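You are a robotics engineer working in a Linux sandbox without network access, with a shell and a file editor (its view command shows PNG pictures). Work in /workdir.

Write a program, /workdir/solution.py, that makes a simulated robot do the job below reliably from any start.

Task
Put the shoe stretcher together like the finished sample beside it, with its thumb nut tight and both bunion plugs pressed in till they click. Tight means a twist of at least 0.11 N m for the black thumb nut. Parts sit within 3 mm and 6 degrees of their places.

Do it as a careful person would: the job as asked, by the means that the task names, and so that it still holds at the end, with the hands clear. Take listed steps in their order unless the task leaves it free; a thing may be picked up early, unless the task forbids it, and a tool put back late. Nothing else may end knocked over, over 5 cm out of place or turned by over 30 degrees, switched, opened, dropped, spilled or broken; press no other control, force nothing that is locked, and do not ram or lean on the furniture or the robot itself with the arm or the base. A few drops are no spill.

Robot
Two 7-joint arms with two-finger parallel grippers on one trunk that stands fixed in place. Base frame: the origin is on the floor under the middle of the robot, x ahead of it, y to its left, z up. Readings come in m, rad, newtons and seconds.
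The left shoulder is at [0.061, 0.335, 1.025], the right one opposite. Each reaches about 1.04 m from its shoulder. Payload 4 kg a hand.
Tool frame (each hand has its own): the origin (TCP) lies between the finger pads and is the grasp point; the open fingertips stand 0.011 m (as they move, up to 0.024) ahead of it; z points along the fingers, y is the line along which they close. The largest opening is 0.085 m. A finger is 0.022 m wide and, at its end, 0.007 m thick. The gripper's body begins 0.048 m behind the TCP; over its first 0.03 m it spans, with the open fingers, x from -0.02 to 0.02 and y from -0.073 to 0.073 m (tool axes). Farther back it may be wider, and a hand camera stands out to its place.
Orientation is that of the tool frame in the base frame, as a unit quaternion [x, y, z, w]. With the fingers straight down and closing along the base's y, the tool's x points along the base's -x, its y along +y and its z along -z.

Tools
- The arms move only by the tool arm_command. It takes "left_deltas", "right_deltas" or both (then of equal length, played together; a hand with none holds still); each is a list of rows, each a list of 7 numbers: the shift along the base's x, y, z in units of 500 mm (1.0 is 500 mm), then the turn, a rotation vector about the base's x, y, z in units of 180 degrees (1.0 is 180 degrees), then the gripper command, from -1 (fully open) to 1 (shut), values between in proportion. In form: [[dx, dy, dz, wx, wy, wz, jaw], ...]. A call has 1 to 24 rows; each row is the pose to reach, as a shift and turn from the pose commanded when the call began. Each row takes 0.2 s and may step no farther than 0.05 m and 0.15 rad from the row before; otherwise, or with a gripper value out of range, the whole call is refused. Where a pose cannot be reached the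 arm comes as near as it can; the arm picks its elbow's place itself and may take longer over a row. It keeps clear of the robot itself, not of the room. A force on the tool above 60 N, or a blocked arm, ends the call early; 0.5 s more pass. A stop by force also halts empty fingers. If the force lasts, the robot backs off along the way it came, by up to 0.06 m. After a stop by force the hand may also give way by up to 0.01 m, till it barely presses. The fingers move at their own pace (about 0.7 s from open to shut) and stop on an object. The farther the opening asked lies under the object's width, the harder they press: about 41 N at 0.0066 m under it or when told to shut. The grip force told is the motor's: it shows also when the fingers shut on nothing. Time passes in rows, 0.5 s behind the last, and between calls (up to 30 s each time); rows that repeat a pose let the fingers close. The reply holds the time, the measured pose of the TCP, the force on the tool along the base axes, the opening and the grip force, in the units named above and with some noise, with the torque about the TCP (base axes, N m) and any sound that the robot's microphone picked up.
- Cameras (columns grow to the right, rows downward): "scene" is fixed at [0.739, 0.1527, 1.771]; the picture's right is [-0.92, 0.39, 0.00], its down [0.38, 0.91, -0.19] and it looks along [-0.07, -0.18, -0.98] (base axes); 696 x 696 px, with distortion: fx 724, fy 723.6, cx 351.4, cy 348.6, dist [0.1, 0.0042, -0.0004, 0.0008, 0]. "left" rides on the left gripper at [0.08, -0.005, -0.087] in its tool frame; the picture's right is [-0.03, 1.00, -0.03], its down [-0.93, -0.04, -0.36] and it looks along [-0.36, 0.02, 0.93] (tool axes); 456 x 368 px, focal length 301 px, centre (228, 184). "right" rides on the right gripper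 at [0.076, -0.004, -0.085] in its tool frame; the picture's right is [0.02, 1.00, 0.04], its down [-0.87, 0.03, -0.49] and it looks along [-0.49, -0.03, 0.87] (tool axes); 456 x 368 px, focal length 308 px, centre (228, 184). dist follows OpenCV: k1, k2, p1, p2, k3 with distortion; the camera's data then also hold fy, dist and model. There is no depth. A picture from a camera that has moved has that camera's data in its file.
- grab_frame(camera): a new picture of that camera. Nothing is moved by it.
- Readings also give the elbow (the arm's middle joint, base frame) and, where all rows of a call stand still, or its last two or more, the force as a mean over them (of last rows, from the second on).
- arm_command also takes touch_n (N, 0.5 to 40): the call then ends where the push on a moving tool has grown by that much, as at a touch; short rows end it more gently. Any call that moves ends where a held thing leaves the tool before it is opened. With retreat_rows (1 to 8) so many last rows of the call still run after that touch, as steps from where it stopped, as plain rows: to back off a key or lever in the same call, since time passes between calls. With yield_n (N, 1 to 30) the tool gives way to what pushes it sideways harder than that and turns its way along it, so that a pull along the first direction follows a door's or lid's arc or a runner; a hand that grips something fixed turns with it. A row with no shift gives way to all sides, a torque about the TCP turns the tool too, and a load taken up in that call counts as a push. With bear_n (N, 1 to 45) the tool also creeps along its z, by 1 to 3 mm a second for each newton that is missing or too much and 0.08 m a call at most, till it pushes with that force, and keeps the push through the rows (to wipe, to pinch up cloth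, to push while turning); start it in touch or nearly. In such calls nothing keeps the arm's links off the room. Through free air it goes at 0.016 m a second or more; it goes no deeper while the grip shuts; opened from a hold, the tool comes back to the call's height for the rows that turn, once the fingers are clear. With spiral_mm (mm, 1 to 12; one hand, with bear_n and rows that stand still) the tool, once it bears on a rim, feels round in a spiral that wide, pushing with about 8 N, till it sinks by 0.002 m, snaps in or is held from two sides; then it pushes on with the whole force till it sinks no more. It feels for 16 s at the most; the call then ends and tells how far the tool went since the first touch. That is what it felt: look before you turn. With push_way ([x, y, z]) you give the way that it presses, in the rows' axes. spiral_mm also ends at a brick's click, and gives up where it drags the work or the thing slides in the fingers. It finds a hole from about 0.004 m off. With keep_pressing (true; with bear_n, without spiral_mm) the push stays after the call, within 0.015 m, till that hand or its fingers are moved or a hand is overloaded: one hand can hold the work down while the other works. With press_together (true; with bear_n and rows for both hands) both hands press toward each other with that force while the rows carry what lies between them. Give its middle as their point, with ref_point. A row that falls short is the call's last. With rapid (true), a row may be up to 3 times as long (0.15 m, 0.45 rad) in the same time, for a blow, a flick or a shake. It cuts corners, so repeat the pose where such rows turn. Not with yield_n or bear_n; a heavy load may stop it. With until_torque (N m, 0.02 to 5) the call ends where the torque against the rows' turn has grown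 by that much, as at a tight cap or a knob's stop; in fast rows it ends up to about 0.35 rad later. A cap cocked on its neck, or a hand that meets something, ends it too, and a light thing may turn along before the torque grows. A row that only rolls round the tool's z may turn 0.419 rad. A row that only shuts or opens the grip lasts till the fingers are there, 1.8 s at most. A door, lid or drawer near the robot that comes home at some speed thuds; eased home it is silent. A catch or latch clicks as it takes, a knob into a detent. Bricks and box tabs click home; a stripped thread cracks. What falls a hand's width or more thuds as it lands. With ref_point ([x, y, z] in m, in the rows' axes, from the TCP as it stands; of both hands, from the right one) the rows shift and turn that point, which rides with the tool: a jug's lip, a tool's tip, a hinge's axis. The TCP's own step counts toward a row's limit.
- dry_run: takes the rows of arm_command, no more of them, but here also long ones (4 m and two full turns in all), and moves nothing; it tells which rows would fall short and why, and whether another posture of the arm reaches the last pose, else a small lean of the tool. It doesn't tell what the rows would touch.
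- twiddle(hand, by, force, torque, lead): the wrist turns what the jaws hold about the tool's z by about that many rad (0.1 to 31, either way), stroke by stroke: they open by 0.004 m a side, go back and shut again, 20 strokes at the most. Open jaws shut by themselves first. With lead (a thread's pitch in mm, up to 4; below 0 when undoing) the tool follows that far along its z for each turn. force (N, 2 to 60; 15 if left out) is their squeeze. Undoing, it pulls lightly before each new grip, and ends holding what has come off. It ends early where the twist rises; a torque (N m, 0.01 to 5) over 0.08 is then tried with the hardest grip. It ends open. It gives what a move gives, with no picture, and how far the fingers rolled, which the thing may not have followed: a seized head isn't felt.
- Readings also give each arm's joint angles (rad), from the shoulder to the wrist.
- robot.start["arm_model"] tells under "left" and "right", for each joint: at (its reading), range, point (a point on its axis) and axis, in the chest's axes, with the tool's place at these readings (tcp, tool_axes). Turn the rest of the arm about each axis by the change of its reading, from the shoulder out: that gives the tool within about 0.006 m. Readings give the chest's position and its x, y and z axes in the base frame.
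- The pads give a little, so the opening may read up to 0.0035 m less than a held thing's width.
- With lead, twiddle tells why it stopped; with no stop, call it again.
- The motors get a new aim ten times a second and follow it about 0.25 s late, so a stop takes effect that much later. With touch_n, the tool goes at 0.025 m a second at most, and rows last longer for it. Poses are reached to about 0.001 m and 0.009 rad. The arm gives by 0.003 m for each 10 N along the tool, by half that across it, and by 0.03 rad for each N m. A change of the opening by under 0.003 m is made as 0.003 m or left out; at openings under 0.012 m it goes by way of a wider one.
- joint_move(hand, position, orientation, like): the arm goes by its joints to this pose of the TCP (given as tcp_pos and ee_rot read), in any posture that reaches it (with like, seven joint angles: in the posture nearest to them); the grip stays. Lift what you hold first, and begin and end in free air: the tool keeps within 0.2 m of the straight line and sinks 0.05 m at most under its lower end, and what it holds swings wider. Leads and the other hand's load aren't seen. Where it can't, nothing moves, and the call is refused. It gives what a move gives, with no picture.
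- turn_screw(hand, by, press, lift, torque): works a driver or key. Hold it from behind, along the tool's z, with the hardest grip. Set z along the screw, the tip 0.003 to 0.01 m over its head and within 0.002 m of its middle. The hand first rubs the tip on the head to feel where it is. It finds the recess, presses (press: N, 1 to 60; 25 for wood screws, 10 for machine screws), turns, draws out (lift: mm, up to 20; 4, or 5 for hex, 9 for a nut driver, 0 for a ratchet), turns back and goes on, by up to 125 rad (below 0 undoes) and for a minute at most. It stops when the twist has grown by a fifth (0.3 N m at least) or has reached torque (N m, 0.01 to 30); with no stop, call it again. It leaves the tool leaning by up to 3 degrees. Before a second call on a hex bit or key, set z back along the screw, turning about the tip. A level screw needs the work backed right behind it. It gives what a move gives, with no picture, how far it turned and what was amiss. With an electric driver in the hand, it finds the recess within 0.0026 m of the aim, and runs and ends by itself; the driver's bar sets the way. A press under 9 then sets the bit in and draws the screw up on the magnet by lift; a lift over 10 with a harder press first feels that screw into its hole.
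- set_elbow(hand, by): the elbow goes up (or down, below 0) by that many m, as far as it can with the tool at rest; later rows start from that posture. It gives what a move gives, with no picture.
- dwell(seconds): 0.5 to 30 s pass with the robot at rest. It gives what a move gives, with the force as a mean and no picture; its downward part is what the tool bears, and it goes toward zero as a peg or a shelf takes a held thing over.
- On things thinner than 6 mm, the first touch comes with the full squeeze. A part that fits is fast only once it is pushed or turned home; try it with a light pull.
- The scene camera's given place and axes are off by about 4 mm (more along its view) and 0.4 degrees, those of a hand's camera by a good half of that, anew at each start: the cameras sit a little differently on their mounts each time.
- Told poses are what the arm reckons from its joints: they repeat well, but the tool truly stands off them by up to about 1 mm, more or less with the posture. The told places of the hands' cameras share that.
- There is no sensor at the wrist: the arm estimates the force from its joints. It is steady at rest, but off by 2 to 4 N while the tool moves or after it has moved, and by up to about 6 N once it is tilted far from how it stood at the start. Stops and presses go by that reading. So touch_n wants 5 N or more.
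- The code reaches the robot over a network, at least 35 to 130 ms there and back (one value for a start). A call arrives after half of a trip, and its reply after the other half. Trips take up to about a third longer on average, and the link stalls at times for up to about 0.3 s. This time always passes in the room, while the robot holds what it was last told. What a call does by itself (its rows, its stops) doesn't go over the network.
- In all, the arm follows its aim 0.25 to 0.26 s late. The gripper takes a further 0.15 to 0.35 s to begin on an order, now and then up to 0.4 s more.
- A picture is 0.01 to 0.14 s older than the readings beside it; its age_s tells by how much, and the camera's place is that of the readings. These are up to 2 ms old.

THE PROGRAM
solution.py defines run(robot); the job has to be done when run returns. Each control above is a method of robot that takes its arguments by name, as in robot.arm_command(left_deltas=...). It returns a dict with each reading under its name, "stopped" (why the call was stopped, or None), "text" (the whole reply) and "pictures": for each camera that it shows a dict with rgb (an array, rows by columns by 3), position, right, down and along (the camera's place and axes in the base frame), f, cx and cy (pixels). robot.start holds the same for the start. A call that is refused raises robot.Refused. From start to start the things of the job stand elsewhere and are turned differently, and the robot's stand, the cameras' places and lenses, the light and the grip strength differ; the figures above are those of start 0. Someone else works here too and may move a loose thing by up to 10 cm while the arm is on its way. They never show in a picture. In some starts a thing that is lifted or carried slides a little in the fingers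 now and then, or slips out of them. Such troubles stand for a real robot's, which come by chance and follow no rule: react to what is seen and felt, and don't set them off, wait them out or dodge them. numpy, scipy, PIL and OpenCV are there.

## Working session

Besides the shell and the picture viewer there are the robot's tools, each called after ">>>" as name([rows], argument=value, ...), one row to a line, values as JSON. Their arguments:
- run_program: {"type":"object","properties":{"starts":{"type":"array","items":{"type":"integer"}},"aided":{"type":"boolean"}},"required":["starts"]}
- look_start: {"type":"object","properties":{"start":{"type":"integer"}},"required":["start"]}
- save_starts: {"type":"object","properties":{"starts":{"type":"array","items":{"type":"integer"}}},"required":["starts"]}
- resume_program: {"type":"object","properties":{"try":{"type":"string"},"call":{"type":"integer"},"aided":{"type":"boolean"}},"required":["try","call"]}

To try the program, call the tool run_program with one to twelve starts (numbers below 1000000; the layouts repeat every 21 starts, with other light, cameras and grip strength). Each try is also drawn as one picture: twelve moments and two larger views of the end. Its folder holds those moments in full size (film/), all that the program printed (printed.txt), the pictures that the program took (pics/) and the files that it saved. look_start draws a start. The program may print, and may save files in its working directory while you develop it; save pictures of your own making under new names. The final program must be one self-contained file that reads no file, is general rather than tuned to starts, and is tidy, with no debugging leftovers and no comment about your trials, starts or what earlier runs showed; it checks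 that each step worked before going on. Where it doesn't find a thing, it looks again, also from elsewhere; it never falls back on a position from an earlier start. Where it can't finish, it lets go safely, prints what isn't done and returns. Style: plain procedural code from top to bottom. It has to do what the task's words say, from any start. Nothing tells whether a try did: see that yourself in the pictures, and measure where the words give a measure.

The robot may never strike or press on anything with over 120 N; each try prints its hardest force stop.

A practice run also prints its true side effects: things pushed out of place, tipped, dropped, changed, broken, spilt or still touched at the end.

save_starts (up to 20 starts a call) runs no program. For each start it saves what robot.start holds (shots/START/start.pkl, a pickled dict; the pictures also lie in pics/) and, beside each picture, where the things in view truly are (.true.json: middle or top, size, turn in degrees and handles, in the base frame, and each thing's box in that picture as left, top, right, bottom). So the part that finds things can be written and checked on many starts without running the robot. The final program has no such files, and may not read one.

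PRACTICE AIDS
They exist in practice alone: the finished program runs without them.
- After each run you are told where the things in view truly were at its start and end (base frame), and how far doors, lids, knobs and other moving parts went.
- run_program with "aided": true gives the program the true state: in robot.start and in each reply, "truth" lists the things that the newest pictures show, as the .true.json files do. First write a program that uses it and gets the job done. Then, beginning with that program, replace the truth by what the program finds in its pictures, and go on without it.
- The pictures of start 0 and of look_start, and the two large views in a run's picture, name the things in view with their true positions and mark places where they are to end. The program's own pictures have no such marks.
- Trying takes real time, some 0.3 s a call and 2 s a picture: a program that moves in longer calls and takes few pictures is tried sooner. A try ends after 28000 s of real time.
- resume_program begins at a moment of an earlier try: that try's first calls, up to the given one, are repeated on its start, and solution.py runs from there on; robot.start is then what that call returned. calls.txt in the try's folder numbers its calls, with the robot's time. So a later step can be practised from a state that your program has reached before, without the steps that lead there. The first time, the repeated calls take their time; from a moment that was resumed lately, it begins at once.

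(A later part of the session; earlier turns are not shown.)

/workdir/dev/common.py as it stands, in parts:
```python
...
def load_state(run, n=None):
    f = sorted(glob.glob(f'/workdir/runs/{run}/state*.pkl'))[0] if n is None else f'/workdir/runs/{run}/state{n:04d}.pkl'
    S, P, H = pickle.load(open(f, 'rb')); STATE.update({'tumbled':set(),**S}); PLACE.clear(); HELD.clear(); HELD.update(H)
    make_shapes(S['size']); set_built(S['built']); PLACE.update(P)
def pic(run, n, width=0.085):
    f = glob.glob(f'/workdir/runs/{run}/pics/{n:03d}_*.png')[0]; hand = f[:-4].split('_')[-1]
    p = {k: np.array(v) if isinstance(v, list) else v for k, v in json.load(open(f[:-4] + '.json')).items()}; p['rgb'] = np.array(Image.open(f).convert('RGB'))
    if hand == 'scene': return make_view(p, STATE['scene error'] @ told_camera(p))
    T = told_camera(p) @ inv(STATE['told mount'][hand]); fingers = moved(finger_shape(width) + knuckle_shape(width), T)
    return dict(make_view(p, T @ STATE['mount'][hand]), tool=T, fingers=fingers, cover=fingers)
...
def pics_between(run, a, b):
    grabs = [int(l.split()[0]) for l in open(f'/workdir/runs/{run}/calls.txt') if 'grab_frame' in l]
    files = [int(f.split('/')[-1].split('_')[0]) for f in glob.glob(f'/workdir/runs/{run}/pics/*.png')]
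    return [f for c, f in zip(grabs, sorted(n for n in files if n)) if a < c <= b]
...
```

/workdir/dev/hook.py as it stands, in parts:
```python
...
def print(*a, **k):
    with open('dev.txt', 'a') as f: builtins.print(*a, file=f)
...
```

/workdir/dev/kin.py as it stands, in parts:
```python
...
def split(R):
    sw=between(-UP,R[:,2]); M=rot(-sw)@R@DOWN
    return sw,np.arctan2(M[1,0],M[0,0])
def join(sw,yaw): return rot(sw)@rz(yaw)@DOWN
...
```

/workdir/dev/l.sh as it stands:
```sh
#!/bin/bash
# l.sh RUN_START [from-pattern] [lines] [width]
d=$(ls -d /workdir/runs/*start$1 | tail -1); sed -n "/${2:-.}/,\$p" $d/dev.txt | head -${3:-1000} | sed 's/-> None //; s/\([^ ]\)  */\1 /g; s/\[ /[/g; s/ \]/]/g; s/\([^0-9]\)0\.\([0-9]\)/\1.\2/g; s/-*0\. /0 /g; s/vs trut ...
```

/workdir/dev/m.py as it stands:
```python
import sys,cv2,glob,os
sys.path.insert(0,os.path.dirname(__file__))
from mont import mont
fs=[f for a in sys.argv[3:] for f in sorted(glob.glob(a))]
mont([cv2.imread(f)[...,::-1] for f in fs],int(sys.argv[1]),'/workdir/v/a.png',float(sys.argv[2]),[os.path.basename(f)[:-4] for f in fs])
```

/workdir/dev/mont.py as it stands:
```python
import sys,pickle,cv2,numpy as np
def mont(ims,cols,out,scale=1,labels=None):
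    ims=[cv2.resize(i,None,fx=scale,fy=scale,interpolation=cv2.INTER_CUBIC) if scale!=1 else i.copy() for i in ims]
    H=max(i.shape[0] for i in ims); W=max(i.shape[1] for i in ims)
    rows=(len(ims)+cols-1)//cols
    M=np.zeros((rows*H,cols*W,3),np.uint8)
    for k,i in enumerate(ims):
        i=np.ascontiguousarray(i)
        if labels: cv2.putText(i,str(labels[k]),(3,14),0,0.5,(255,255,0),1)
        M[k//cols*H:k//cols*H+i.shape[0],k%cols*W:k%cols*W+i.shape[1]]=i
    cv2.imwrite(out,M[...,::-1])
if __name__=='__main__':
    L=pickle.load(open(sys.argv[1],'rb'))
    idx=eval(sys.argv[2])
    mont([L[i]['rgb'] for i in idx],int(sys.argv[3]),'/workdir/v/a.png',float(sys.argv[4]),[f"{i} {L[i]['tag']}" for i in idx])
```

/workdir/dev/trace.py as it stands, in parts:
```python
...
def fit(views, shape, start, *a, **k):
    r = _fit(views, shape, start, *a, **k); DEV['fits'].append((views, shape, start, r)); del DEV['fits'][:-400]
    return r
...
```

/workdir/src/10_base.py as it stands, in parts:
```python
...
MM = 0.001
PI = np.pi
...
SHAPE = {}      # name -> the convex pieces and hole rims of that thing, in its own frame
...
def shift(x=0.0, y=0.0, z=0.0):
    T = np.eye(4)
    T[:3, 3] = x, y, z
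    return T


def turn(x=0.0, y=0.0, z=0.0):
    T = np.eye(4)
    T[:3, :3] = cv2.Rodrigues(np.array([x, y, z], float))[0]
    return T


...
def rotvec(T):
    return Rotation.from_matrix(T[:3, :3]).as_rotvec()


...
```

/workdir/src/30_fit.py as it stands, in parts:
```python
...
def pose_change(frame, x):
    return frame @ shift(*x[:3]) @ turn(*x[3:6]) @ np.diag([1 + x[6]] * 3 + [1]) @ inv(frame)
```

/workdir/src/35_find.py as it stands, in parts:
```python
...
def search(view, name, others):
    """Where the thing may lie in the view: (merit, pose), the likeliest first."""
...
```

```bash
cd /workdir && cat src/20_shapes.py; dev/l.sh 60 'size_up\|inspect(spindle)' 10 200
```

```text
# ---------------------------------------------------------------- shapes (drawn in mm)
# A part stands on z = 0 and its x points toward the stretcher's toe.
# A plug's origin lies under its head, and its z runs from the stem to the dome.

TOE_STATIONS = np.array([0, .12, .25, .36, .5, .62, .74, .84, .91, .96, .985, 1])
TOE_WIDTHS = [28.6, 32.3, 35.1, 36.5, 37.3, 36.9, 34.4, 29.8, 23.9, 16.9, 10.7, 6.1]
TOES = {'long toe block': (1, 139.2), 'short toe block': (-1, 129.8)}   # side of the spindle, length
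PLUGS = ('first plug', 'second plug')
SPINDLE, HEEL, BRIDGE, NUT = 'spindle', 'heel block', 'bridge plate', 'thumb nut'
BLOCKS = (*TOES, HEEL)
BOARD, HOLDER, SAMPLE, LABEL = 'board', 'holder', 'sample', 'label'
SEAT = {'long toe block': (55.6, 14.4, 2.8), 'short toe block': (55.6, -14.4, 2.8),
        HEEL: (-123.7, 0, 0), BRIDGE: (0, 0, 42.8), NUT: (0, 0, 51.3),
        PLUGS[0]: (57.5, 22.05, 30.2), PLUGS[1]: (57.5, -22.05, 30.2)}     # from the foot of the stud
KNOB = (-205.5, 0, 19.5)
# How high over its seat a part meets its pins, stud or hole, under what height it is on them, and where it is let go.
MEETS = {**dict.fromkeys(TOES, 18.5), HEEL: 30, BRIDGE: 21, NUT: 12.5, **dict.fromkeys(PLUGS, 8)}
ENGAGED = {**dict.fromkeys(TOES, 15.5), HEEL: 5, BRIDGE: 5, NUT: 9, **dict.fromkeys(PLUGS, 9.5)}
LET_GO = {**dict.fromkeys(TOES, 14.5), HEEL: 3, BRIDGE: 3, NUT: 8, **dict.fromkeys(PLUGS, 6)}


def solid(rings, size):
    """A convex piece, lofted over rings of points; each edge knows the planes of its two faces."""
    g = np.asarray(rings, float) * size * MM
    count, n = g.shape[:2]
    v, ahead = g.reshape(-1, 3), np.roll(g, -1, 1)
    caps = np.cross(g, ahead).sum(1)
    faces = np.concatenate([np.tile(-caps[0], (1, n, 1)), np.cross(ahead[1:] - g[:-1], g[1:] - ahead[:-1]),
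                            np.tile(caps[-1], (1, n, 1))])
    faces *= np.sign(caps[-1] @ (g[-1] - g[0]).mean(0)) / (norm(faces, axis=2, keepdims=True) + 1e-18)
    index = np.arange(count * n).reshape(count, n)
    a = np.r_[index.ravel(), index[:-1].ravel()]
    b = np.r_[np.roll(index, -1, 1).ravel(), index[1:].ravel()]
    normals = np.stack([np.concatenate([faces[:-1], faces[1:-1]]),
                        np.concatenate([faces[1:], np.roll(faces[1:-1], 1, 1)])]).reshape(2, -1, 3)
    return dict(v=v, a=v[a], b=v[b], normals=normals, sharp=np.sum(normals[0] * normals[1], 1) < 0.5,
                planes=np.unique(ConvexHull(v).equations.round(6), axis=0))


def circle(radius, n):
    angle = np.arange(n) * 2 * PI / n
    return radius * np.c_[np.cos(angle), np.sin(angle)]


def rim(points, size):
    """The edge of a hole, counter-clockwise as seen from outside."""
    v = np.asarray(points, float) * size * MM
    return dict(v=v, a=v, b=np.roll(v, -1, 0), facing=unit(np.cross(v, np.roll(v, -1, 0)).sum(0)))


def hole(x, y, z, radius, slope=0.0):
    c = circle(radius, 16)
    return np.c_[c + [x, y], z + slope * c[:, 0]]


def prism(outline, low, high):
    return np.array([[(x, y, z) for x, y in outline] for z in (low, high)])


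def lathe(profile, n=24):
    return np.array([np.c_[circle(radius, n), np.full(n, z)] for radius, z in profile])


def rounded(half_x, half_y, radius):
    corners = [(1, 1), (-1, 1), (-1, -1), (1, -1)]
    return [(sx * (half_x - radius) + radius * np.cos(a), sy * (half_y - radius) + radius * np.sin(a))
            for k, (sx, sy) in enumerate(corners) for a in (k + np.linspace(0, 1, 5)) * PI / 2]


def moved(shape, T):
    """The same shape, given in another frame."""
    pieces = []
    for piece in shape:
        piece = dict(piece, **{key: put(T, piece[key]) for key in 'vab'})
        if 'planes' in piece:
            piece.update(normals=piece['normals'] @ T[:3, :3].T, planes=piece['planes'] @ inv(T))
        else:
            piece.update(facing=T[:3, :3] @ piece['facing'])
        pieces.append(piece)
    return pieces


def corners(name):
    return np.vstack([piece['v'] for piece in SHAPE[name]])


def middle(name, T):
    return put(T, (corners(name).min(0) + corners(name).max(0)) / 2)


def shapes_of(names):
    """The shapes of those things where they lie."""
    return [piece for name in names for piece in moved(SHAPE[name], PLACE[name])]


def toe_top(x):
    return min(40.0, 40.0 - 0.311 * (x + 39.8))


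def toe_shape(side, length, size):
    """A toe block; its origin lies midway between its two pin holes."""
    stations = -74.4 + TOE_STATIONS * length
    stations[2] = -39.8
    xs = np.sort(np.r_[stations, (stations[1:] + stations[:-1]) / 2])
    arc = np.linspace(0, PI / 2, 9)
    rings = []
    for x, width in zip(xs, PchipInterpolator(stations, TOE_WIDTHS)(xs)):
        across = np.r_[0, 0.88, 0.965, np.abs(np.cos(arc)) ** 0.455]
        up = np.r_[0, 0, 0.048, 0.12 + 0.88 * np.sin(arc) ** 0.455]
        rings.append(np.c_[np.full(12, x), side * (width * across - 8.63), toe_top(x) * up])
    holes = [hole(x, 0, toe_top(x), 3.07, -0.311) for x in (-28.6, 28.6)] + [hole(1.9, side * 7.65, 27.35, 2.45)]
    return [solid(rings, size)] + [rim(points, size) for points in holes]


def spindle_shape(size):
    """The spindle; its origin lies under the stud."""
    edge = [(-21, 25.5), (28.9, 33.25), (68.8, 31.3), (95.4, 18.9)]
    pieces = [prism(edge + [(x, -y) for x, y in edge[::-1]], 0, 2.7),
              prism([(-21, 4.65), (21.1, 4.65), (21.1, -4.65), (-21, -4.65)], 2.7, 31.3),
              lathe([(2.9, 31.3), (2.9, 62.5), (1.9, 63.5)], 12)]
    pieces += [lathe([(2.5, 2.7), (2.5, 18), (1.3, 21)], 12) + [x, y, 0] for x in (27, 84.2) for y in (14.4, -14.4)]
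    turned = [[(3.7, -189.2), (3.7, -21)], [(10.2, -98.8), (10.2, -94.2)], [(10.2, -153.2), (10.2, -148.6)],
              [(7.3, -221.8), (17.6, -215.3), (19.1, -205.5), (17.6, -195.7), (9.6, -189.2)]]
    pieces += [lathe(profile)[..., [2, 0, 1]] + [0, 0, 19.5] for profile in turned]
    return [solid(rings, size) for rings in pieces]


def seat(name):
    """The place of a part on the spindle."""
    return shift(*np.multiply(SEAT[name], STATE['size'] * MM))


def over_seat(name):
    return (name in SEAT and {name, SPINDLE} <= set(PLACE)
            and norm((PLACE[name] - PLACE[SPINDLE] @ seat(name))[:2, 3]) < 6 * MM)


def make_shapes(size):
    STATE['size'] = size
    for name, (side, length) in TOES.items():
        SHAPE[name] = toe_shape(side, length, size)
    SHAPE[SPINDLE] = spindle_shape(size)
    back = [(3 - 26.8 * np.cos(a), 25.75 * np.sin(a)) for a in np.linspace(-PI / 2, PI / 2, 21)]
    slot = prism([(23.8, 5.2), (23.8, -5.2), (-23.3, -5.2), (-23.3, 5.2)], 0, 23.9).reshape(-1, 3)
    SHAPE[HEEL] = [solid(prism([(23.8, -24.8)] + back + [(23.8, 24.8)], 0, 49.6), size)]
    SHAPE[HEEL] += [rim(slot[face], size) for face in ([0, 4, 5, 1], [2, 6, 7, 3], [0, 1, 2, 3])]
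    SHAPE[BRIDGE] = [solid(prism(rounded(12.2, 22, 5.9), 0, 8.4), size), rim(hole(0, 0, 8.4, 3.3), size)]
    SHAPE[NUT] = [solid(lathe([(12, 0), (12, 13)]), size), rim(hole(0, 0, 13, 3.3), size)]
    for name in PLUGS:
        SHAPE[name] = [solid(lathe([(7.75, 0), (7.75, 8.45), (6.5, 11.1), (3.9, 12.9), (0.8, 13.7)]), size),
                       solid(lathe([(1.4, -7.7), (2.45, -6.5), (2.45, 0)], 12), size)]
    SHAPE[BOARD] = [solid(prism(rounded(371.5, 167, 8), -11.5, 0), size)]
    SHAPE[HOLDER] = [solid(prism(rounded(39, 12.5, 2), 0, 10), size)] + [rim(hole(x, 0, 10, 2.7), size) for x in (-26, 26)]
    SHAPE[LABEL] = [solid(prism(rounded(62.5, 16.5, 0.5), 0, 0.6), size)]
    SHAPE[SAMPLE] = SHAPE[SPINDLE] + [piece for name in SEAT for piece in moved(SHAPE[name], seat(name))]


def set_built(names):
    """From here on these parts count as pieces of the spindle."""
    STATE['built'] = names
    SHAPE[SPINDLE] = spindle_shape(STATE['size']) + [piece for name in names for piece in moved(SHAPE[name], seat(name))]
    for name in names:
        PLACE.pop(name, None)


def tip_lead(width):
    """How far the fingertips stand ahead of the TCP at that opening."""
    return (np.sqrt(57.15 ** 2 - (width / MM / 2 - 5.2) ** 2) - 32.55) * MM


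def finger_shape(width):
    """The pads and the plates behind them, in the tool frame."""
    tip, half = tip_lead(width) / MM, width / MM / 2
    outline = [(x, z + tip - 10) for x, z in rounded(10.89, 10, 4.87)[:10]] + [(-10.89, tip - 37.2), (10.89, tip - 37.2)]
    return [solid(prism(outline, side * (half + near), side * (half + far))[..., [0, 2, 1]], 1)
            for side in (1, -1) for near, far in ((-0.08, 1.36), (1.36, 6.53))]


def knuckle_shape(width):
    """Roughly the rest of the fingers, in the tool frame."""
    tip, half = tip_lead(width) / MM, width / MM / 2
    support = [(half + 6, tip - 6), (half + 13.5, tip - 6), (half + 13.5, tip - 37), (half + 6, tip - 37)]
    links = [(half, tip - 37), (half + 14, tip - 37), (half + 31, tip - 44), (half / 3 + 61, -72), (half / 3 + 55, -90), (5, -90)]
    return [solid(prism(np.multiply(outline, [side, 1]), -thick, thick)[..., [2, 0, 1]], 1)
            for side in (1, -1) for outline, thick in ((support, 7.5), (links, 17))]


size_up() #0 t=.0
 note_missing() +sample [783. 178.] +label [717. 236.] +spindle [669. -66.] +long [624. -267.] +short toe [753. -237.] +heel block [585. 293.] +holder [558. -69.] +bridge plate [542. 152.] +thumb nut 
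 inspect(spindle) #6 t=10.4
  measure(spindle) -> ([673. -76.4 733.6] r[0 0 -96.1], .5215, 1.024) share .52 moved [9.3 5.7 3.6] r[0 0 2.4] o001
  measure(spindle) -> ([675.5 -78.5 731.7] r[0 0 -98.4], .6984, 1.029) share .70 moved [1.8 2.8 -1.8] r[0 0 -2.3] o002
  measure(spindle) -> ([675.8 -78.7 731.4] r[0 0 -98.4], .6997, 1.03) share .70 moved [.1 .2 2.2] r[0 0 0.] o003
 inspect -> .
 measure(spindle) -> ([675.6 -78.6 731.7] r[0 0 -98.4], .6874, 1.029) share .69 moved [-.1 -.2 .3] r[0 0 0.] o004
 measure(spindle) -> ([675.8 -78.8 731.3] r[0 0 -98.4], .6972, 1.002) share .70 moved [.2 .3 -.4] r[0 0 -0.] o005
 measure(spindle) -> ([675.9 -78.8 731.3] r[0 0 -98.4], .6914, 1) share .69 moved [0 .1 -.1] r[0 0 0.] o006
```

```bash
cd /workdir && dev/l.sh 60 'fit_part(thumb nut)' 75 170
```

```text
fit_part(thumb nut) #256 t=436.8
 inspect(thumb nut) #259 t=450.6
  measure(thumb nut) -> ([507.8 6.9 732.4] r[-.9 3.6 -86.], .7172, 1) share .72 moved [-.6 -2.1 1.2] r[-2.8 1.8 -.1] o062
  measure(thumb nut) -> ([508.1 6.9 732.3] r[0 0 -147.2], .6978, 1) share .74 moved [4.1 -3.1 6.3] r[-.5 -2.5 -.1] o063
  measure(thumb nut) -> ([507.8 6.8 732.5] r[-3.9 .3 -148.], .7432, 1) share .74 moved [.3 -.1 .2] r[-1. -2.7 -.8] o064
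  measure(thumb nut) -> ([507.7 7. 732.5] r[0 0 -148.4], .7056, 1) share .73 moved [.3 -.1 2.6] r[2. 1.3 -.2] o065
 inspect -> .
 take(left, thumb nut, G<[-.1 0 27.1] r[0 -162.8 -0.] c.7 o43>) #266 t=459.2
  lower 8N -> False left [.4 -.1 -.6] dF [.4 .1 .3] #278
 take share .79 moved [.1 .1 -.5] r[0 0 0.] o066
 put_on(left, G<[-.1 0 27.1] r[0 -162.8 -0.] c.7 o43>, [0 0 52.9] r[0 0 -105.]) #282 t=487.2
  check_hold(left) share .73 moved [.1 0 -0.] r[0 -.2 -0.] o067
  check_hold(left) share .82 moved [.1 0 -.1] r[0 -.2 -0.] o068
  sight_spindle(thumb nut) share .76 moved [2.7 -3.5 -2.4] r[0 0 0.] o069
   miss [.4 1. 12.5]
  lower 10N -> False left [.1 -.3 -.6] dF [-.8 .2 .4] #291
  check_hold(left) share .84 moved [0 0 -.1] r[0 -.2 -0.] o070
  sight_spindle(thumb nut) share .76 moved [-.1 0 -0.] r[0 0 -0.] o071
   miss [.5 .1 15.9]
  lower 7N -> True left [.1 0 12.] dF [-.6 .9 1.3] #297
  check_hold(left) share .70 moved [0 0 0.] r[0 -.2 -0.] o072
  sight_spindle(thumb nut) share .80 moved [.3 -.8 0.] r[0 0 -.3] o073
   miss [-.3 1. 9.1]
  check_hold(left) share .82 moved [0 0 -.1] r[0 -.1 -0.] o074
  sight_spindle(thumb nut) share .77 moved [.3 -.6 -0.] r[0 0 -.1] o075
   miss [-.4 1.3 15.9]
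  lower 7N -> True left [.1 .3 12.1] dF [-.9 .7 1.5] #305
  check_hold(left) share .67 moved [0 0 -0.] r[0 -.2 -0.] o076
  sight_spindle(thumb nut) share .75 moved [-.2 -.7 -0.] r[0 0 -.3] o077
   miss [-.1 1. 9.2]
  check_hold(left) share .81 moved [0 -.1 -.1] r[0 0 -0.] o078
  sight_spindle(thumb nut) share .78 moved [.4 -1.1 -0.] r[0 0 -.4] o079
   miss [-.9 1.9 16.2]
  lower 7N -> True left [-.4 .4 12.1] dF [0 .5 .9] #313
  check_hold(left) share .68 moved [-.1 0 -0.] r[0 -.1 -0.] o080
  sight_spindle(thumb nut) share .78 moved [.8 -1.3 -0.] r[0 0 -.4] o081
   miss [-.5 .9 9.1]
  check_hold(left) share .82 moved [-.1 0 -.1] r[0 -.1 -0.] o082
  sight_spindle(thumb nut) share .81 moved [.8 -.2 -0.] r[0 0 -.3] o083
   miss [.4 1.2 16.2]
  lower 7N -> True left [0 .4 12.1] dF [.3 .1 2.] #321
  check_hold(left) share .69 moved [-.2 0 -0.] r[0 -.1 -0.] o084
  sight_spindle(thumb nut) share .74 moved [-.7 -.6 -0.] r[0 0 -.2] o085
   miss [-.4 .7 9.2]
  check_hold(left) share .78 moved [-.2 0 -.1] r[0 -.1 -0.] o086
  sight_spindle(thumb nut) share .70 moved [-.6 -.4 -0.] r[0 0 -.2] o087
   miss [.6 -.2 16.]
  lower 7N -> True left [-.4 -.2 12.2] dF [.2 .7 2.7] #329
  check_hold(left) share .68 moved [-.2 -.1 -0.] r[0 -.1 -0.] o088
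  sight_spindle(thumb nut) share .75 moved [.3 -.8 -0.] r[0 0 -.3] o089
   miss [-.1 1.3 9.2]
  check_hold(left) share .83 moved [-.3 0 -.1] r[0 -.1 -0.] o090
  sight_spindle(thumb nut) share .76 moved [1. -.1 -0.] r[0 0 -.2] o091
   miss [-.7 2.3 16.2]
  lower 7N -> True left [.2 .6 12.2] dF [.7 .9 .6] #335
  check_hold(left) share .69 moved [-.3 0 -0.] r[0 -.1 -0.] o092
  sight_spindle(thumb nut) share .76 moved [-.4 -1.3 -0.] r[0 0 -.5] o093
   miss [-.3 .9 9.3]
 put_on -> RAISED
fit_part -> RAISED
thumb nut: the thumb nut does not go on
clear_hands() #337 t=545.4
 plan_stopover(thumb nut, [0 0 0.] r[0 0 0.], [507.4 7. 732.5] r[.1 -.1 56.7]) -> (left, G<[.5 -.1 26.5] r[.5 -162.9 -.4] c.0 o0>, [546. 6.8 731.3] r[0 0 63.7])
 lay_down(left, [546. 6.8 731.3] r[0 0 63.7]) #337 t=545.4
  lower 6N -> True left [.4 .1 4.4] dF [.1 -.5 2.1] #340
fit_part(thumb nut) #345 t=563.5
 inspect(thumb nut) #346 t=563.5
  measure(thumb nut) -> ([546.3 6.7 732.4] r[0 0 62.3], .7355, 1) share .78 moved [-.3 -.2 -.2] r[-.2 2.2 -1.1] o094
  measure(thumb nut) -> ([546.3 6.7 732.4] r[0 0 61.7], .7279, 1) share .78 moved [-.2 -.2 0.] r[-.5 2.2 -.6] o095
  measure(thumb nut) -> ([546.4 6.7 732.3] r[0 0 47.5], .7404, 1) share .79 moved [-.2 -.2 0.] r[-1. 1.8 -2.5] o096
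 inspect -> .
 take(left, thumb nut, G<[0 0 26.2] r[0 180 0.] c.4 o43>) #354 t=574.2
  lower 8N -> False left [.2 -.2 -.7] dF [1. 1.7 1.] #367
 take share .73 moved [.5 .3 .1] r[0 0 -.1] o097
 put_on(left, G<[0 0 26.2] r[0 180 0.] c.4 o43>, [0 0 52.9] r[0 0 -135.]) #371 t=602.5
```

```bash
cd /workdir && dev/l.sh 49 'fit_part(short' 72 170; d=runs/025_start49; python dev/m.py 3 0.5 $d/o02[5-9]* $d/o03[0-3]*
```

```text
fit_part(short) #86 t=158.1
 inspect(short) #89 t=169.8
  measure(short) -> ([714.2 -351. 723.2] r[0 0 -106.4], .9218, 1) share .92 moved [.2 -.8 0.] r[.7 -.1 0.] o022
  measure(short) -> ([714.2 -351. 723.2] r[0 0 -106.4], .9249, 1) share .93 moved [.1 .2 .1] r[.7 -.1 -.1] o023
 inspect -> .
 take(right, short, G<[-7.9 -9.9 37.9] r[0 180 0.] c.4 o55>) #95 t=175.9
  lower 8N -> False left [.1 .5 -.2] dF [.7 -1.2 1.6] #107
 take share .89 moved [.6 -.7 -.3] r[0 0 -.5] o024
 put_on(right, G<[-7.9 -9.9 37.9] r[0 180 0.] c.4 o55>, [55. -14.2 2.8] r[0 0 -0.]) #111 t=199.7
  check_hold(right) share .89 moved [-.4 -.5 -1.] r[.1 -.1 -.1] o025
  check_hold(right) share .39 moved [1.3 -1.1 -8.9] r[.3 -6. -.7] o026
  sight_spindle(short) share .77 moved [-1.6 2. -1.1] r[0 0 .4] o027
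   miss [.1 -1.7 44.2]
  lower 10N -> False left [-.6 .3 -.2] dF [.6 .1 .2] #125
  check_hold(right) share .63 moved [.1 .1 -.2] r[.5 -.2 -.1] o028
  sight_spindle(short) share .78 moved [-.2 .1 -0.] r[0 0 .1] o029
   miss [.1 -2.9 22.2]
  lower 7N -> True left [.4 -.3 20.] dF [1.3 -.2 2.] #131
  check_hold(right) share .53 moved [-1.2 0 -.9] r[.2 1.2 -.2] o030
  sight_spindle(short) share .80 moved [.1 2. -0.] r[0 0 .3] o031
   miss [-1.4 -1.6 16.1]
  check_hold(right) share .54 moved [.1 0 -.4] r[0 -.1 -0.] o032
  sight_spindle(short) share .78 moved [0 0 0.] r[0 0 .1] o033
   miss [-1.4 -1.6 22.7]
  lower 7N -> True left [-.4 -.4 19.2] dF [-.3 .7 .9] #139
  check_hold(right) share .40 moved [-2.9 .1 -.9] r[-.1 .9 -.4] o034
  sight_spindle(short) share .82 moved [.2 2. -0.] r[0 0 .4] o035
   miss [-2.7 -2.9 15.2]
  check_hold(right) share .50 moved [.6 -.1 -.3] r[-.3 0 .1] o036
  sight_spindle(short) share .78 moved [.1 .3 -0.] r[0 0 .1] o037
   miss [-3.8 -3.5 22.3]
  lower 7N -> True left [-.1 -.7 15.9] dF [0 1.4 .8] #147
  check_hold(right) share .40 moved [-6.2 -.1 2.2] r[-.3 4.9 -.3] o038
  sight_spindle(short) share .78 moved [-.2 1.8 -0.] r[0 0 .4] o039
   miss [-4.9 -2.2 15.1]
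  check_hold(right) share .48 moved [-.2 0 .2] r[0 .2 -.1] o040
  sight_spindle(short) share .77 moved [.3 .1 -0.] r[0 0 .2] o041
   miss [-5.6 -2.3 23.]
  lower 7N -> True left [-.4 .3 20.9] dF [-.3 -.6 1.9] #155
  check_hold(right) share .44 moved [.1 .1 .2] r[.2 -.5 .1] o042
  sight_spindle(short) share .81 moved [0 1.1 -0.] r[0 0 .3] o043
   miss [-1. -1.8 18.1]
  check_hold(right) share .42 moved [-.3 0 .1] r[-.1 -.3 -0.] o044
  sight_spindle(short) share .81 moved [-.1 .2 0.] r[0 0 .1] o045
   miss [-1.3 -2.7 22.2]
  lower 7N -> True left [.1 -.1 20.9] dF [-1.1 -.5 1.7] #163
  check_hold(right) share .44 moved [0 0 .2] r[.2 -.8 0.] o046
  sight_spindle(short) share .78 moved [.1 1.9 -0.] r[0 0 .4] o047
   miss [-.1 -1.4 18.1]
  FOLLOW right at [666.6 -185.5 797.7] r[-133.5 -120.6 1.3] [.63 1.2 .87] goal [666. -186.1 797.5] r[-133.5 -120.6 1.3] [.63 1.2 .87] [-.183 1.328 -1.311 1.052 1.227 1.48
 put_on -> RAISED
fit_part -> RAISED
short: the short toe has slipped out of the right hand
clear_hands() #164 t=257.3
fit_part(short) #166 t=261.9
 off_seat(short) #166 t=261.9
  sight_spindle(short) share .64 moved [2.1 2.4 1.6] r[0 0 -.4] o048
  measure(short) -> ([687.7 -185.8 752.2] r[38.5 -17.3 -96.4], .2486, 1) share .25 moved [1.3 3.5 -1.9] r[3.8 1.7 .9] o049
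 off_seat -> RAISED share .18 moved [2. .6 -.6] r[2.7 -2.1 .2] o050
fit_part -> RAISED
short: the short toe is not on the spindle
clear_hands() #174 t=281.4
fit_part(short) #175 t=298.5
 note_missing() +short [611. -161.]
 inspect(short) #176 t=298.5
  measure(short) -> ([609.1 -161.8 724.9] r[0 0 90.4], .2728, 1) share .27 moved [.1 .2 .4] r[0 0 .1] o051
  measure(short) -> ([609.2 -165.1 725.3] r[-4. -1.8 89.6], .2913, 1) share .29 moved [-3.3 -.1 .4] r[-3.7 1.4 -.8] o052
  measure(short) -> ([610.6 -194.7 750.2] r[-118.9 119.7 18.6], .9108, 1) share .91 moved [0 0 0.] r[0 0 -.1] o053
  measure(short) -> ([610.6 -194.7 750.2] r[-118.9 119.7 18.7], .912, 1) share .91 moved [0 0 -0.] r[14.3 0 0.] o054
 inspect -> .
 plan_stopover(short, [0 0 0.] r[0 -90 -0.], [610.6 -194.7 750.2] r[-118.9 119.7 18.7]) -> (right, G<[-36.4 -5.9 2.6] r[70.1 0 -165.8] c2.1 o52>, [629. -202. 796.8] r[-72
 take(right, short, G<[-36.4 -5.9 2.6] r[70.1 0 -165.8] c2.1 o52>) #182 t=305.5
```

View /workdir/v/a.png

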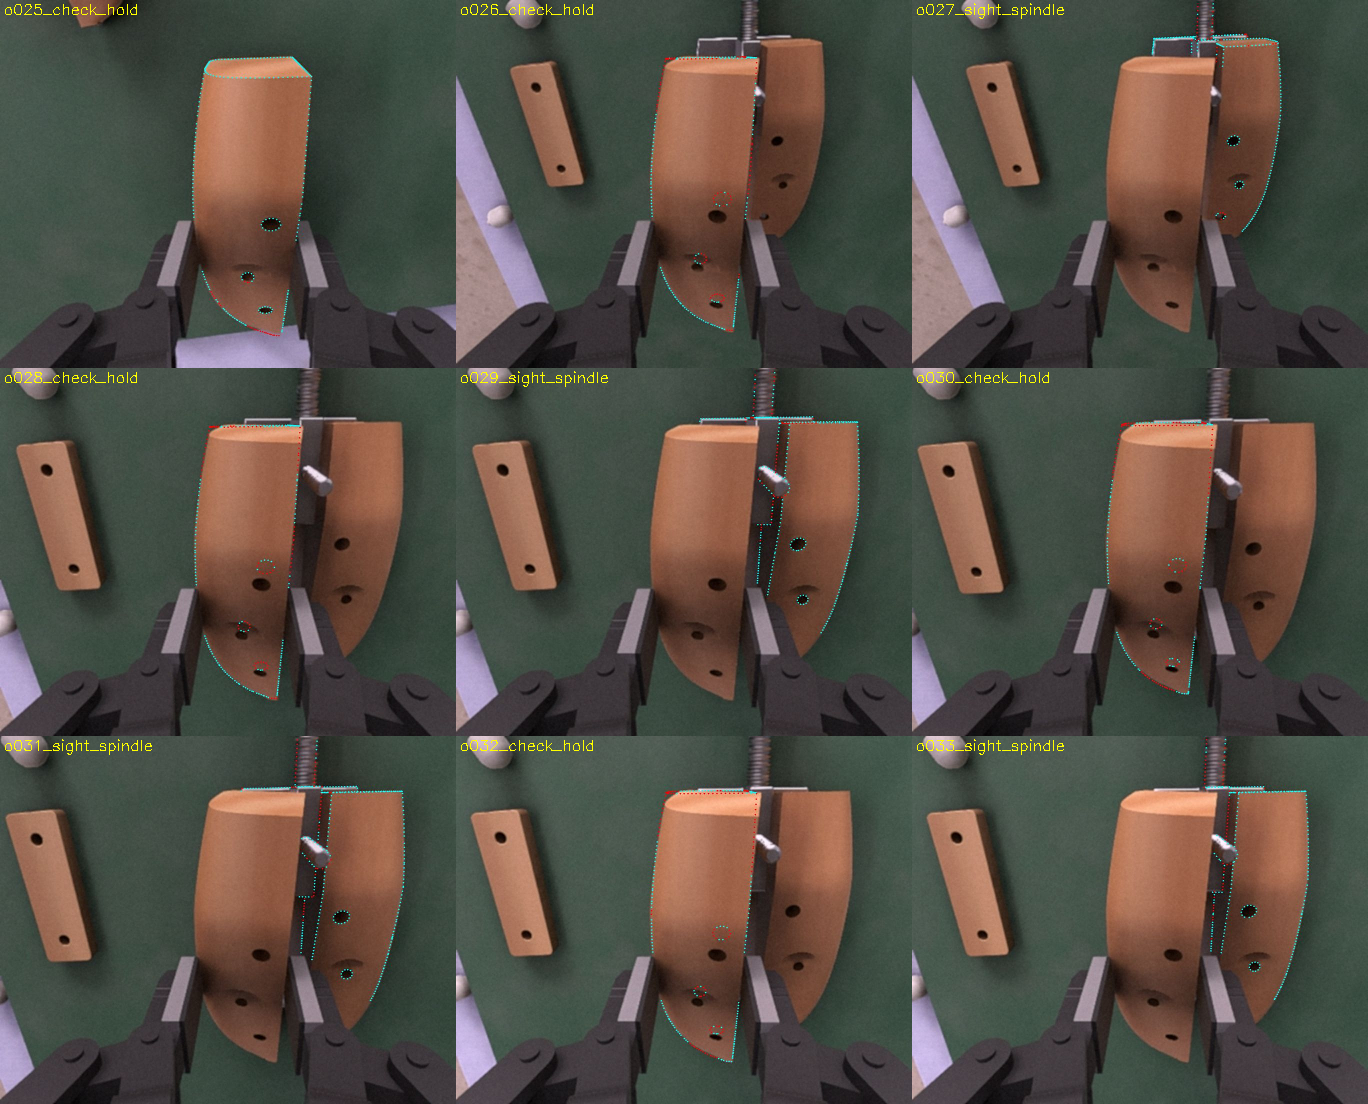

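```bash
cd /workdir && cat > dev/holds.py <<'EOF'
import glob,re,sys,collections,numpy as np
S=collections.defaultdict(list)
for f in sorted(glob.glob('/workdir/runs/*/dev.txt')):
    run=f.split('/')[-2]
    if int(run[:3])<int(sys.argv[1]): continue
    name=None; seq=[]
    def flush():
        if seq: S[name].append((run,list(seq)))
        seq.clear()
    for l in open(f):
        m=re.match(r'\s*take\((\w+), (\w+)',l)
        if m: flush(); name=m[2]
        m=re.search(r'check_hold.*share ([\d.]+) moved \[(.*?)\] r\[(.*?)\]',l)
        if m: seq.append((float(m[1]),np.linalg.norm([float(x) for x in m[2].split()]),np.linalg.norm([float(x) for x in m[3].split()])))
    flush()
for n,L in S.items():
    mins=np.array([min(s[0] for s in q) for _,q in L]); print(n,len(L),np.percentile(mins,[0,5,10,25,50]).round(2))
    for run,q in L:
        if min(s[0] for s in q)<{'heel':.6,'thumb':.55,'bridge':.6}.get(n,.72) or max(s[1] for s in q)>2: print('   ',run,' '.join(f'{a:.2f}/{b:.1f}/{c:.0f}' for a,b,c in q[:9]))
EOF
python dev/holds.py 17
```

```text
long 55 [0.3  0.33 0.35 0.6  0.92]
    022_start0 0.85/1.2/0 0.34/3.8/20 0.96/0.2/0 0.96/0.0/0
    022_start3 0.96/0.2/1 0.36/3.4/16 0.96/0.1/0 0.97/0.0/0 0.97/0.0/0 0.98/0.0/0 0.97/0.0/0 0.97/0.0/0 0.97/0.0/0
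    022_start3 0.97/0.6/1 0.30/6.9/19 0.98/0.1/0 0.98/0.1/0 0.96/0.1/0 0.98/0.1/0 0.96/0.0/0 0.97/0.0/0 0.97/0.0/0
    022_start3 0.96/0.5/1 0.54/2.8/14 0.97/0.1/0 0.98/0.1/0 0.98/0.0/0 0.97/0.0/0 0.97/0.0/0 0.98/0.0/0 0.97/0.0/0
    022_start3 0.97/0.4/0 0.38/2.6/13 0.96/0.1/0 0.96/0.1/0 0.97/0.0/0 0.96/0.1/0 0.97/0.0/0 0.97/0.1/0 0.97/0.0/0
    022_start3 0.96/0.3/1 0.33/3.7/17 0.97/0.1/0 0.97/0.2/0 0.97/0.1/0 0.98/0.1/0 0.95/0.1/0 0.98/0.1/0 0.97/0.1/0
    022_start5 0.93/1.3/0 0.35/4.4/20
    022_start5 0.96/0.8/0 0.37/4.8/21
    022_start5 0.94/0.5/1 0.40/4.3/21
    022_start5 0.91/0.8/0 0.33/4.2/21
    022_start5 0.91/1.6/1 0.33/5.1/22
    022_start5 0.92/0.6/0 0.35/3.6/21
    022_start8 0.98/0.2/0 0.35/3.1/14 0.95/0.2/0 0.95/0.2/0 0.95/0.1/0 0.96/0.1/0 0.95/0.1/0 0.95/0.0/0 0.95/0.0/0
    023_start6 0.73/0.5/0 0.75/0.4/0 0.67/0.2/0 0.59/0.5/1
    024_start27 0.84/0.9/0 0.60/4.8/2 0.87/0.1/0 0.89/0.1/0
    025_start59 0.94/0.9/0 0.92/3.1/2 0.93/0.3/0 0.94/0.0/0
    025_start62 0.90/0.5/1 0.84/2.1/1 0.89/0.6/1 0.89/0.2/0
short 33 [0.37 0.42 0.5  0.8  0.85]
    019_start15 0.78/1.4/1 0.71/0.4/0 0.79/0.0/0
    020_start15 0.83/0.4/0 0.61/2.3/3 0.79/1.7/2
    021_start18 0.76/1.6/0 0.37/3.2/9 0.76/0.0/0
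    021_start8 0.98/1.1/1 0.90/0.1/0 0.94/1.4/4 0.59/1.7/2 0.62/1.2/1 0.56/0.6/1 0.57/0.5/1 0.56/0.8/1
    021_start8 0.96/0.4/0 0.85/0.1/0 0.94/0.8/2 0.74/2.6/3 0.61/2.5/12 0.44/2.6/10
    024_start2 0.48/18.6/1
    025_start49 0.89/1.2/0 0.39/9.1/6 0.63/0.2/1 0.53/1.5/1 0.54/0.4/0 0.40/3.0/1 0.50/0.7/0 0.40/6.6/5 0.48/0.3/0
heel 34 [0.51 0.69 0.77 0.8  0.85]
    020_start18 0.86/0.3/0 0.57/4.3/3 0.88/0.1/0
    022_start0 0.90/0.4/0 0.51/4.3/2 0.95/0.0/0 0.79/0.1/0
bridge 29 [0.53 0.54 0.57 0.7  0.76]
    021_start25 0.82/2.1/0 0.73/4.0/2 0.80/0.2/0 0.81/0.1/0 0.81/0.1/0 0.82/0.1/0
    022_start8 0.87/0.7/1 0.72/2.8/1 0.80/0.1/0 0.75/0.3/0
    023_start26 0.71/6.7/4 0.62/5.9/7 0.77/0.2/0 0.68/2.3/6
    024_start1 0.87/0.2/0 0.84/0.6/1 0.86/0.6/1 0.59/0.4/0
    024_start13 0.92/0.1/0 0.91/0.2/1 0.88/0.2/1 0.57/0.5/1
    024_start27 0.78/0.3/0 0.66/0.4/0 0.65/0.4/0 0.55/0.1/0
    025_start46 0.83/0.5/0 0.58/2.0/0 0.59/1.6/1 0.54/1.4/2
    025_start49 0.60/0.6/1 0.66/0.7/1 0.71/0.8/1 0.53/0.6/0
thumb 29 [0.37 0.5  0.55 0.6  0.62]
    022_start8 0.57/4.2/2 0.81/0.1/0 0.78/0.1/0 0.83/0.1/0
    023_start11 0.37/3.8/4 0.67/0.1/0 0.71/0.1/0 0.72/0.1/0
    023_start24 0.63/4.2/2 0.63/2.3/6 0.85/0.1/0 0.76/0.0/0
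    023_start26 0.54/0.4/0 0.64/0.4/1 0.64/0.2/0 0.62/0.2/0
    023_start6 0.56/3.6/3 0.70/0.0/0 0.74/0.0/0 0.72/0.2/0
    024_start36 0.78/0.1/0 0.63/0.2/0 0.64/0.2/0 0.48/0.1/0
first 32 [0.55 0.6  0.61 0.7  0.78]
    020_start15 0.90/0.1/0 0.95/0.1/0 0.81/0.1/0 0.69/0.0/0 0.74/0.1/0 0.81/0.1/0 0.83/0.2/0 0.80/0.1/0
    022_start0 0.55/3.5/8 0.90/0.1/0 0.88/0.0/0 0.80/0.1/0 0.70/3.8/17 0.82/0.1/0 0.80/0.1/0 0.81/0.1/0 0.80/0.1/0
    023_start16 0.61/3.9/15 0.87/0.2/0
    023_start16 0.76/3.9/2 0.76/3.5/1 0.78/0.1/0 0.77/0.0/0
    023_start26 0.73/4.7/16 0.91/0.2/0
    023_start26 0.77/0.5/0 0.95/0.2/0 0.76/0.0/0 0.64/0.1/0
    024_start1 0.81/0.1/0 0.96/0.2/0 0.85/0.2/0 0.70/0.2/0
    024_start32 0.61/0.3/0 0.84/0.4/0 0.91/0.4/0 0.87/0.4/0
    025_start49 0.89/1.1/0 0.89/1.2/0 0.63/1.2/0 0.64/1.2/0
    025_start56 0.75/0.2/0 0.90/0.1/0 0.69/0.1/0 0.59/0.1/0
    025_start62 0.87/0.4/0 0.95/0.4/0 0.91/0.4/0 0.70/0.4/0
second 23 [0.56 0.69 0.71 0.74 0.81]
    024_start27 0.56/0.7/0 0.96/0.9/0 0.91/0.9/0 0.83/0.9/0
    025_start59 0.89/0.3/0 0.83/0.5/0 0.79/0.4/0 0.69/0.5/0
    025_start62 0.76/0.7/0 0.96/0.6/0 0.84/0.6/0 0.71/0.6/0
```

```bash
cd /workdir && cat dev/trace.py | head -60; cat > /tmp/t.py <<'EOF'
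exec(open('/workdir/dev/common.py').read())
run='025_start49'; name='short toe block'
load_state(run, 86)
G=shift(-.0079,-.0099,.0379)@turn(y=PI)
hold=inv(G)
ims=[]
for n in pics_between(run,110,163):
    view=pic(run,n,0.0355); view=dict(view,cover=view['fingers'])
    pads = view['tool'] @ shift(z=0.015); start=view['tool']@hold
    leeway=[MM, MM, MM, 0.02, 0.03, 0.02]
    T,share,*_=fit([view],SHAPE[name],start,leeway,frame=pads); s0=share
    best=(0,T)
    if share<0.8:
        for x, z, pitch in itertools.product((-3 * MM, 3 * MM), (-2 * MM, 4 * MM), (-0.3, -0.15, 0, 0.15, 0.3)):
            slid = pose_change(pads, np.array([x, 0, z, 0, pitch, 0, 0])) @ start
            other, better, *_ = fit([view], SHAPE[name], slid, np.multiply(leeway, [3, 1, 3, 1, 4, 1]), frame=pads)
            if better>best[0]: best=(better,other)
    wide=(0,T)
    if share<0.8:
        for x, z, pitch in itertools.product((-4 * MM, 4 * MM), (-2 * MM, 4 * MM, 10*MM), (-0.3, -0.15, 0, 0.15, 0.3)):
            slid = pose_change(pads, np.array([x, 0, z, 0, pitch, 0, 0])) @ start
            other, better, *_ = fit([view], SHAPE[name], slid, np.multiply(leeway, [3, 1, 3, 3, 4, 1]), (10,7,5,3,2,1.5,1,1),frame=pads)
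            if better>wide[0]: wide=(better,other)
        if wide[0]-.1>share: T=wide[1]
    hold=inv(view['tool'])@T
    d=shift(z=-.015)@hold@G@shift(z=.015)
    print(n,round(s0,2),round(best[0],2),round(wide[0],2),(d[:3,3]/MM).round(1),np.degrees(rotvec(d)).round(1))
EOF
python /tmp/t.py
```

```text
# ================= tracing
import traceback
DEV.update(depth=0, fits=[], t0=time.time())
def brief(a):
    if isinstance(a, np.ndarray) and a.shape == (4, 4): return show(a)
    if isinstance(a, (str, bool, np.bool_, int)) or a is None: return str(a)
    if isinstance(a, (float, np.floating)): return f'{a:.4g}'
    if isinstance(a, tuple): return '(' + ', '.join(brief(x) for x in a[:4]) + ')'
    if isinstance(a, dict) and 'width' in a: return f"G<{show(a['T'])} c{a['cost']:.1f} o{a.get('opening', 0) * 1000:.0f}>"
    return '.'
_fit = fit
def fit(views, shape, start, *a, **k):
    r = _fit(views, shape, start, *a, **k); DEV['fits'].append((views, shape, start, r)); del DEV['fits'][:-400]
    return r
def truth_note(name, T):
    try:
        Ts = [truth_pose(name, DEV['truth'], k) for k in range(sum('plug' in t['name'] for t in DEV['truth']) if name in PLUGS else 1)]
        X = min(Ts, key=lambda X: apart(X, T)); return ' vs truth ' + str(np.round((middle(name, T) - middle(name, X)) * 1000, 1))
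    except Exception: return ''
def traced(fn, quiet=False):
    f = globals()[fn]
    def g(*a, **k):
        head = ' ' * DEV['depth'] + f'{fn}({", ".join(x for x in map(brief, a) if x != ".")})'
        if not quiet: print(f'{head} #{DEV["calls"]} t={STATE.get("readings", {}).get("clock")} real={time.time() - DEV["t0"]:.0f}')
        DEV['depth'] += 1; DEV['fits'] = []; before = dict(PLACE); held = dict(HELD)
        if fn in ('fit_part', 'tighten_nut'):
            pickle.dump(({k: v for k, v in STATE.items() if k not in ('robot', 'readings')}, PLACE, HELD), open(f'state{DEV["calls"]:04d}.pkl', 'wb'))
        r = 'RAISED'
        try:
            r = f(*a, **k); return r
        finally:
            DEV['depth'] -= 1; fits = DEV['fits']; note = ''
            if fn in ('measure', 'off_seat', 'check_hold', 'sight_spindle', 'take') and fits:
                if fn == 'off_seat': fits = fits[-4:] if a[0] != BRIDGE else fits[-12:]
                views, shape, start, (T, share, gr, _) = fits[0] if fn == 'take' else max(fits, key=lambda x: x[3][3])
                if fn == 'check_hold': views, shape, start, (_, share, gr, _) = fits[0]; T = views[0]['tool'] @ HELD[a[0]][1]
                note = f' share {share:.2f} moved {show(inv(start) @ T)}' + truth_note(SPINDLE if fn == 'sight_spindle' else HELD[a[0]][0] if fn == 'check_hold' else [x for x in a if isinstance(x, str)][-1], T)
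                DEV['n'] += 1; note += f' o{DEV["n"]:03d}'
                cv2.imwrite(f'o{DEV["n"]:03d}_{fn}.jpg', np.hstack([overlay(v, [(shape, T)]) for v in (views if fn in ('off_seat',) else views[-1:])])[..., ::-1], [1, 80])
            if fn in ('find', 'forget_moved', 'note_missing'):
                note = ''.join(f' -{n}' for n in before if n not in PLACE) + ''.join(f' +{n} {np.round(PLACE[n][:2, 3] * 1000)}' for n in PLACE if n not in before and fn != 'find')
            if note or r is not None: print(f'{head if quiet else " " * DEV["depth"] + fn} -> {brief(r)}{note}')
    globals()[fn] = g
for fn in 'size_up fit_part tighten_nut inspect take put_on lay_down slide_spindle press_home straighten off_seat clear_hands'.split(): traced(fn)
for fn in 'measure check_hold sight_spindle forget_moved note_missing plan_slide plan_stopover press try_twist'.split(): traced(fn, True)
_lower = lower
def lower(hand, goal, force):
    f0 = reading(hand, 'ft_force'); r = _lower(hand, goal, force)
    print(' ' * DEV['depth'] + f'lower {force}N -> {r} left {np.round((tool(hand) - goal)[:3, 3] * 1000, 1)} dF {np.round(reading(hand, "ft_force") - f0, 1)} #{DEV["calls"]}')
    return r
_aim = aim
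def aim(hand, *a):
    g = _aim(hand, *a); print('   miss', np.round(PLACE[SPINDLE][:3, :3].T @ ((tool(hand) - g) @ HELD[hand][1])[:3, 3] / MM, 1)); return g
_follow = follow
def follow(hand, poses):
    try: return _follow(hand, poses)
    except Trouble:
        print('  FOLLOW', hand, 'at', show(tool(hand)), np.round(posture(hand, tool(hand)), 2), 'goal', show(poses[-1]), np.round(posture(hand, poses[-1]), 2), reading(hand, 'joint angles')); raise
def call(control, **a):
133 0.88 0 0 [ 0.  -0.5  0.9] [-0.1  0.4  0. ]
136 0.36 0.63 0.85 [ 0.1 -1.9  6.9] [-8.8 -0.5  2. ]
140 0.88 0 0 [ 0.2 -1.9  6.7] [-9.1 -0.6  2. ]
143 0.85 0 0 [ 0.2 -1.9  6.6] [-9.2 -0.6  2.1]
149 0.85 0 0 [ 0.2 -1.9  6.7] [-9.2 -0.6  2.1]
155 0.88 0 0 [ 0.2 -2.   7. ] [-9.5  1.8  2.4]
157 0.88 0 0 [ 0.2 -2.   7. ] [-9.5  1.9  2.5]
164 0.87 0 0 [ 0.3 -2.   7.5] [-9.7  4.6  2.8]
166 0.87 0 0 [ 0.3 -2.   7.6] [-9.7  4.7  2.8]
173 0.85 0 0 [ 0.5 -2.   8.5] [-9.8  9.4  3.1]
175 0.88 0 0 [ 0.5 -1.9  8.7] [-9.8  9.5  3.1]
181 0.88 0 0 [ 0.5 -1.9  8.8] [-9.8  8.9  2.9]
183 0.88 0 0 [ 0.4 -1.9  8.8] [-9.8  8.9  2.9]
```

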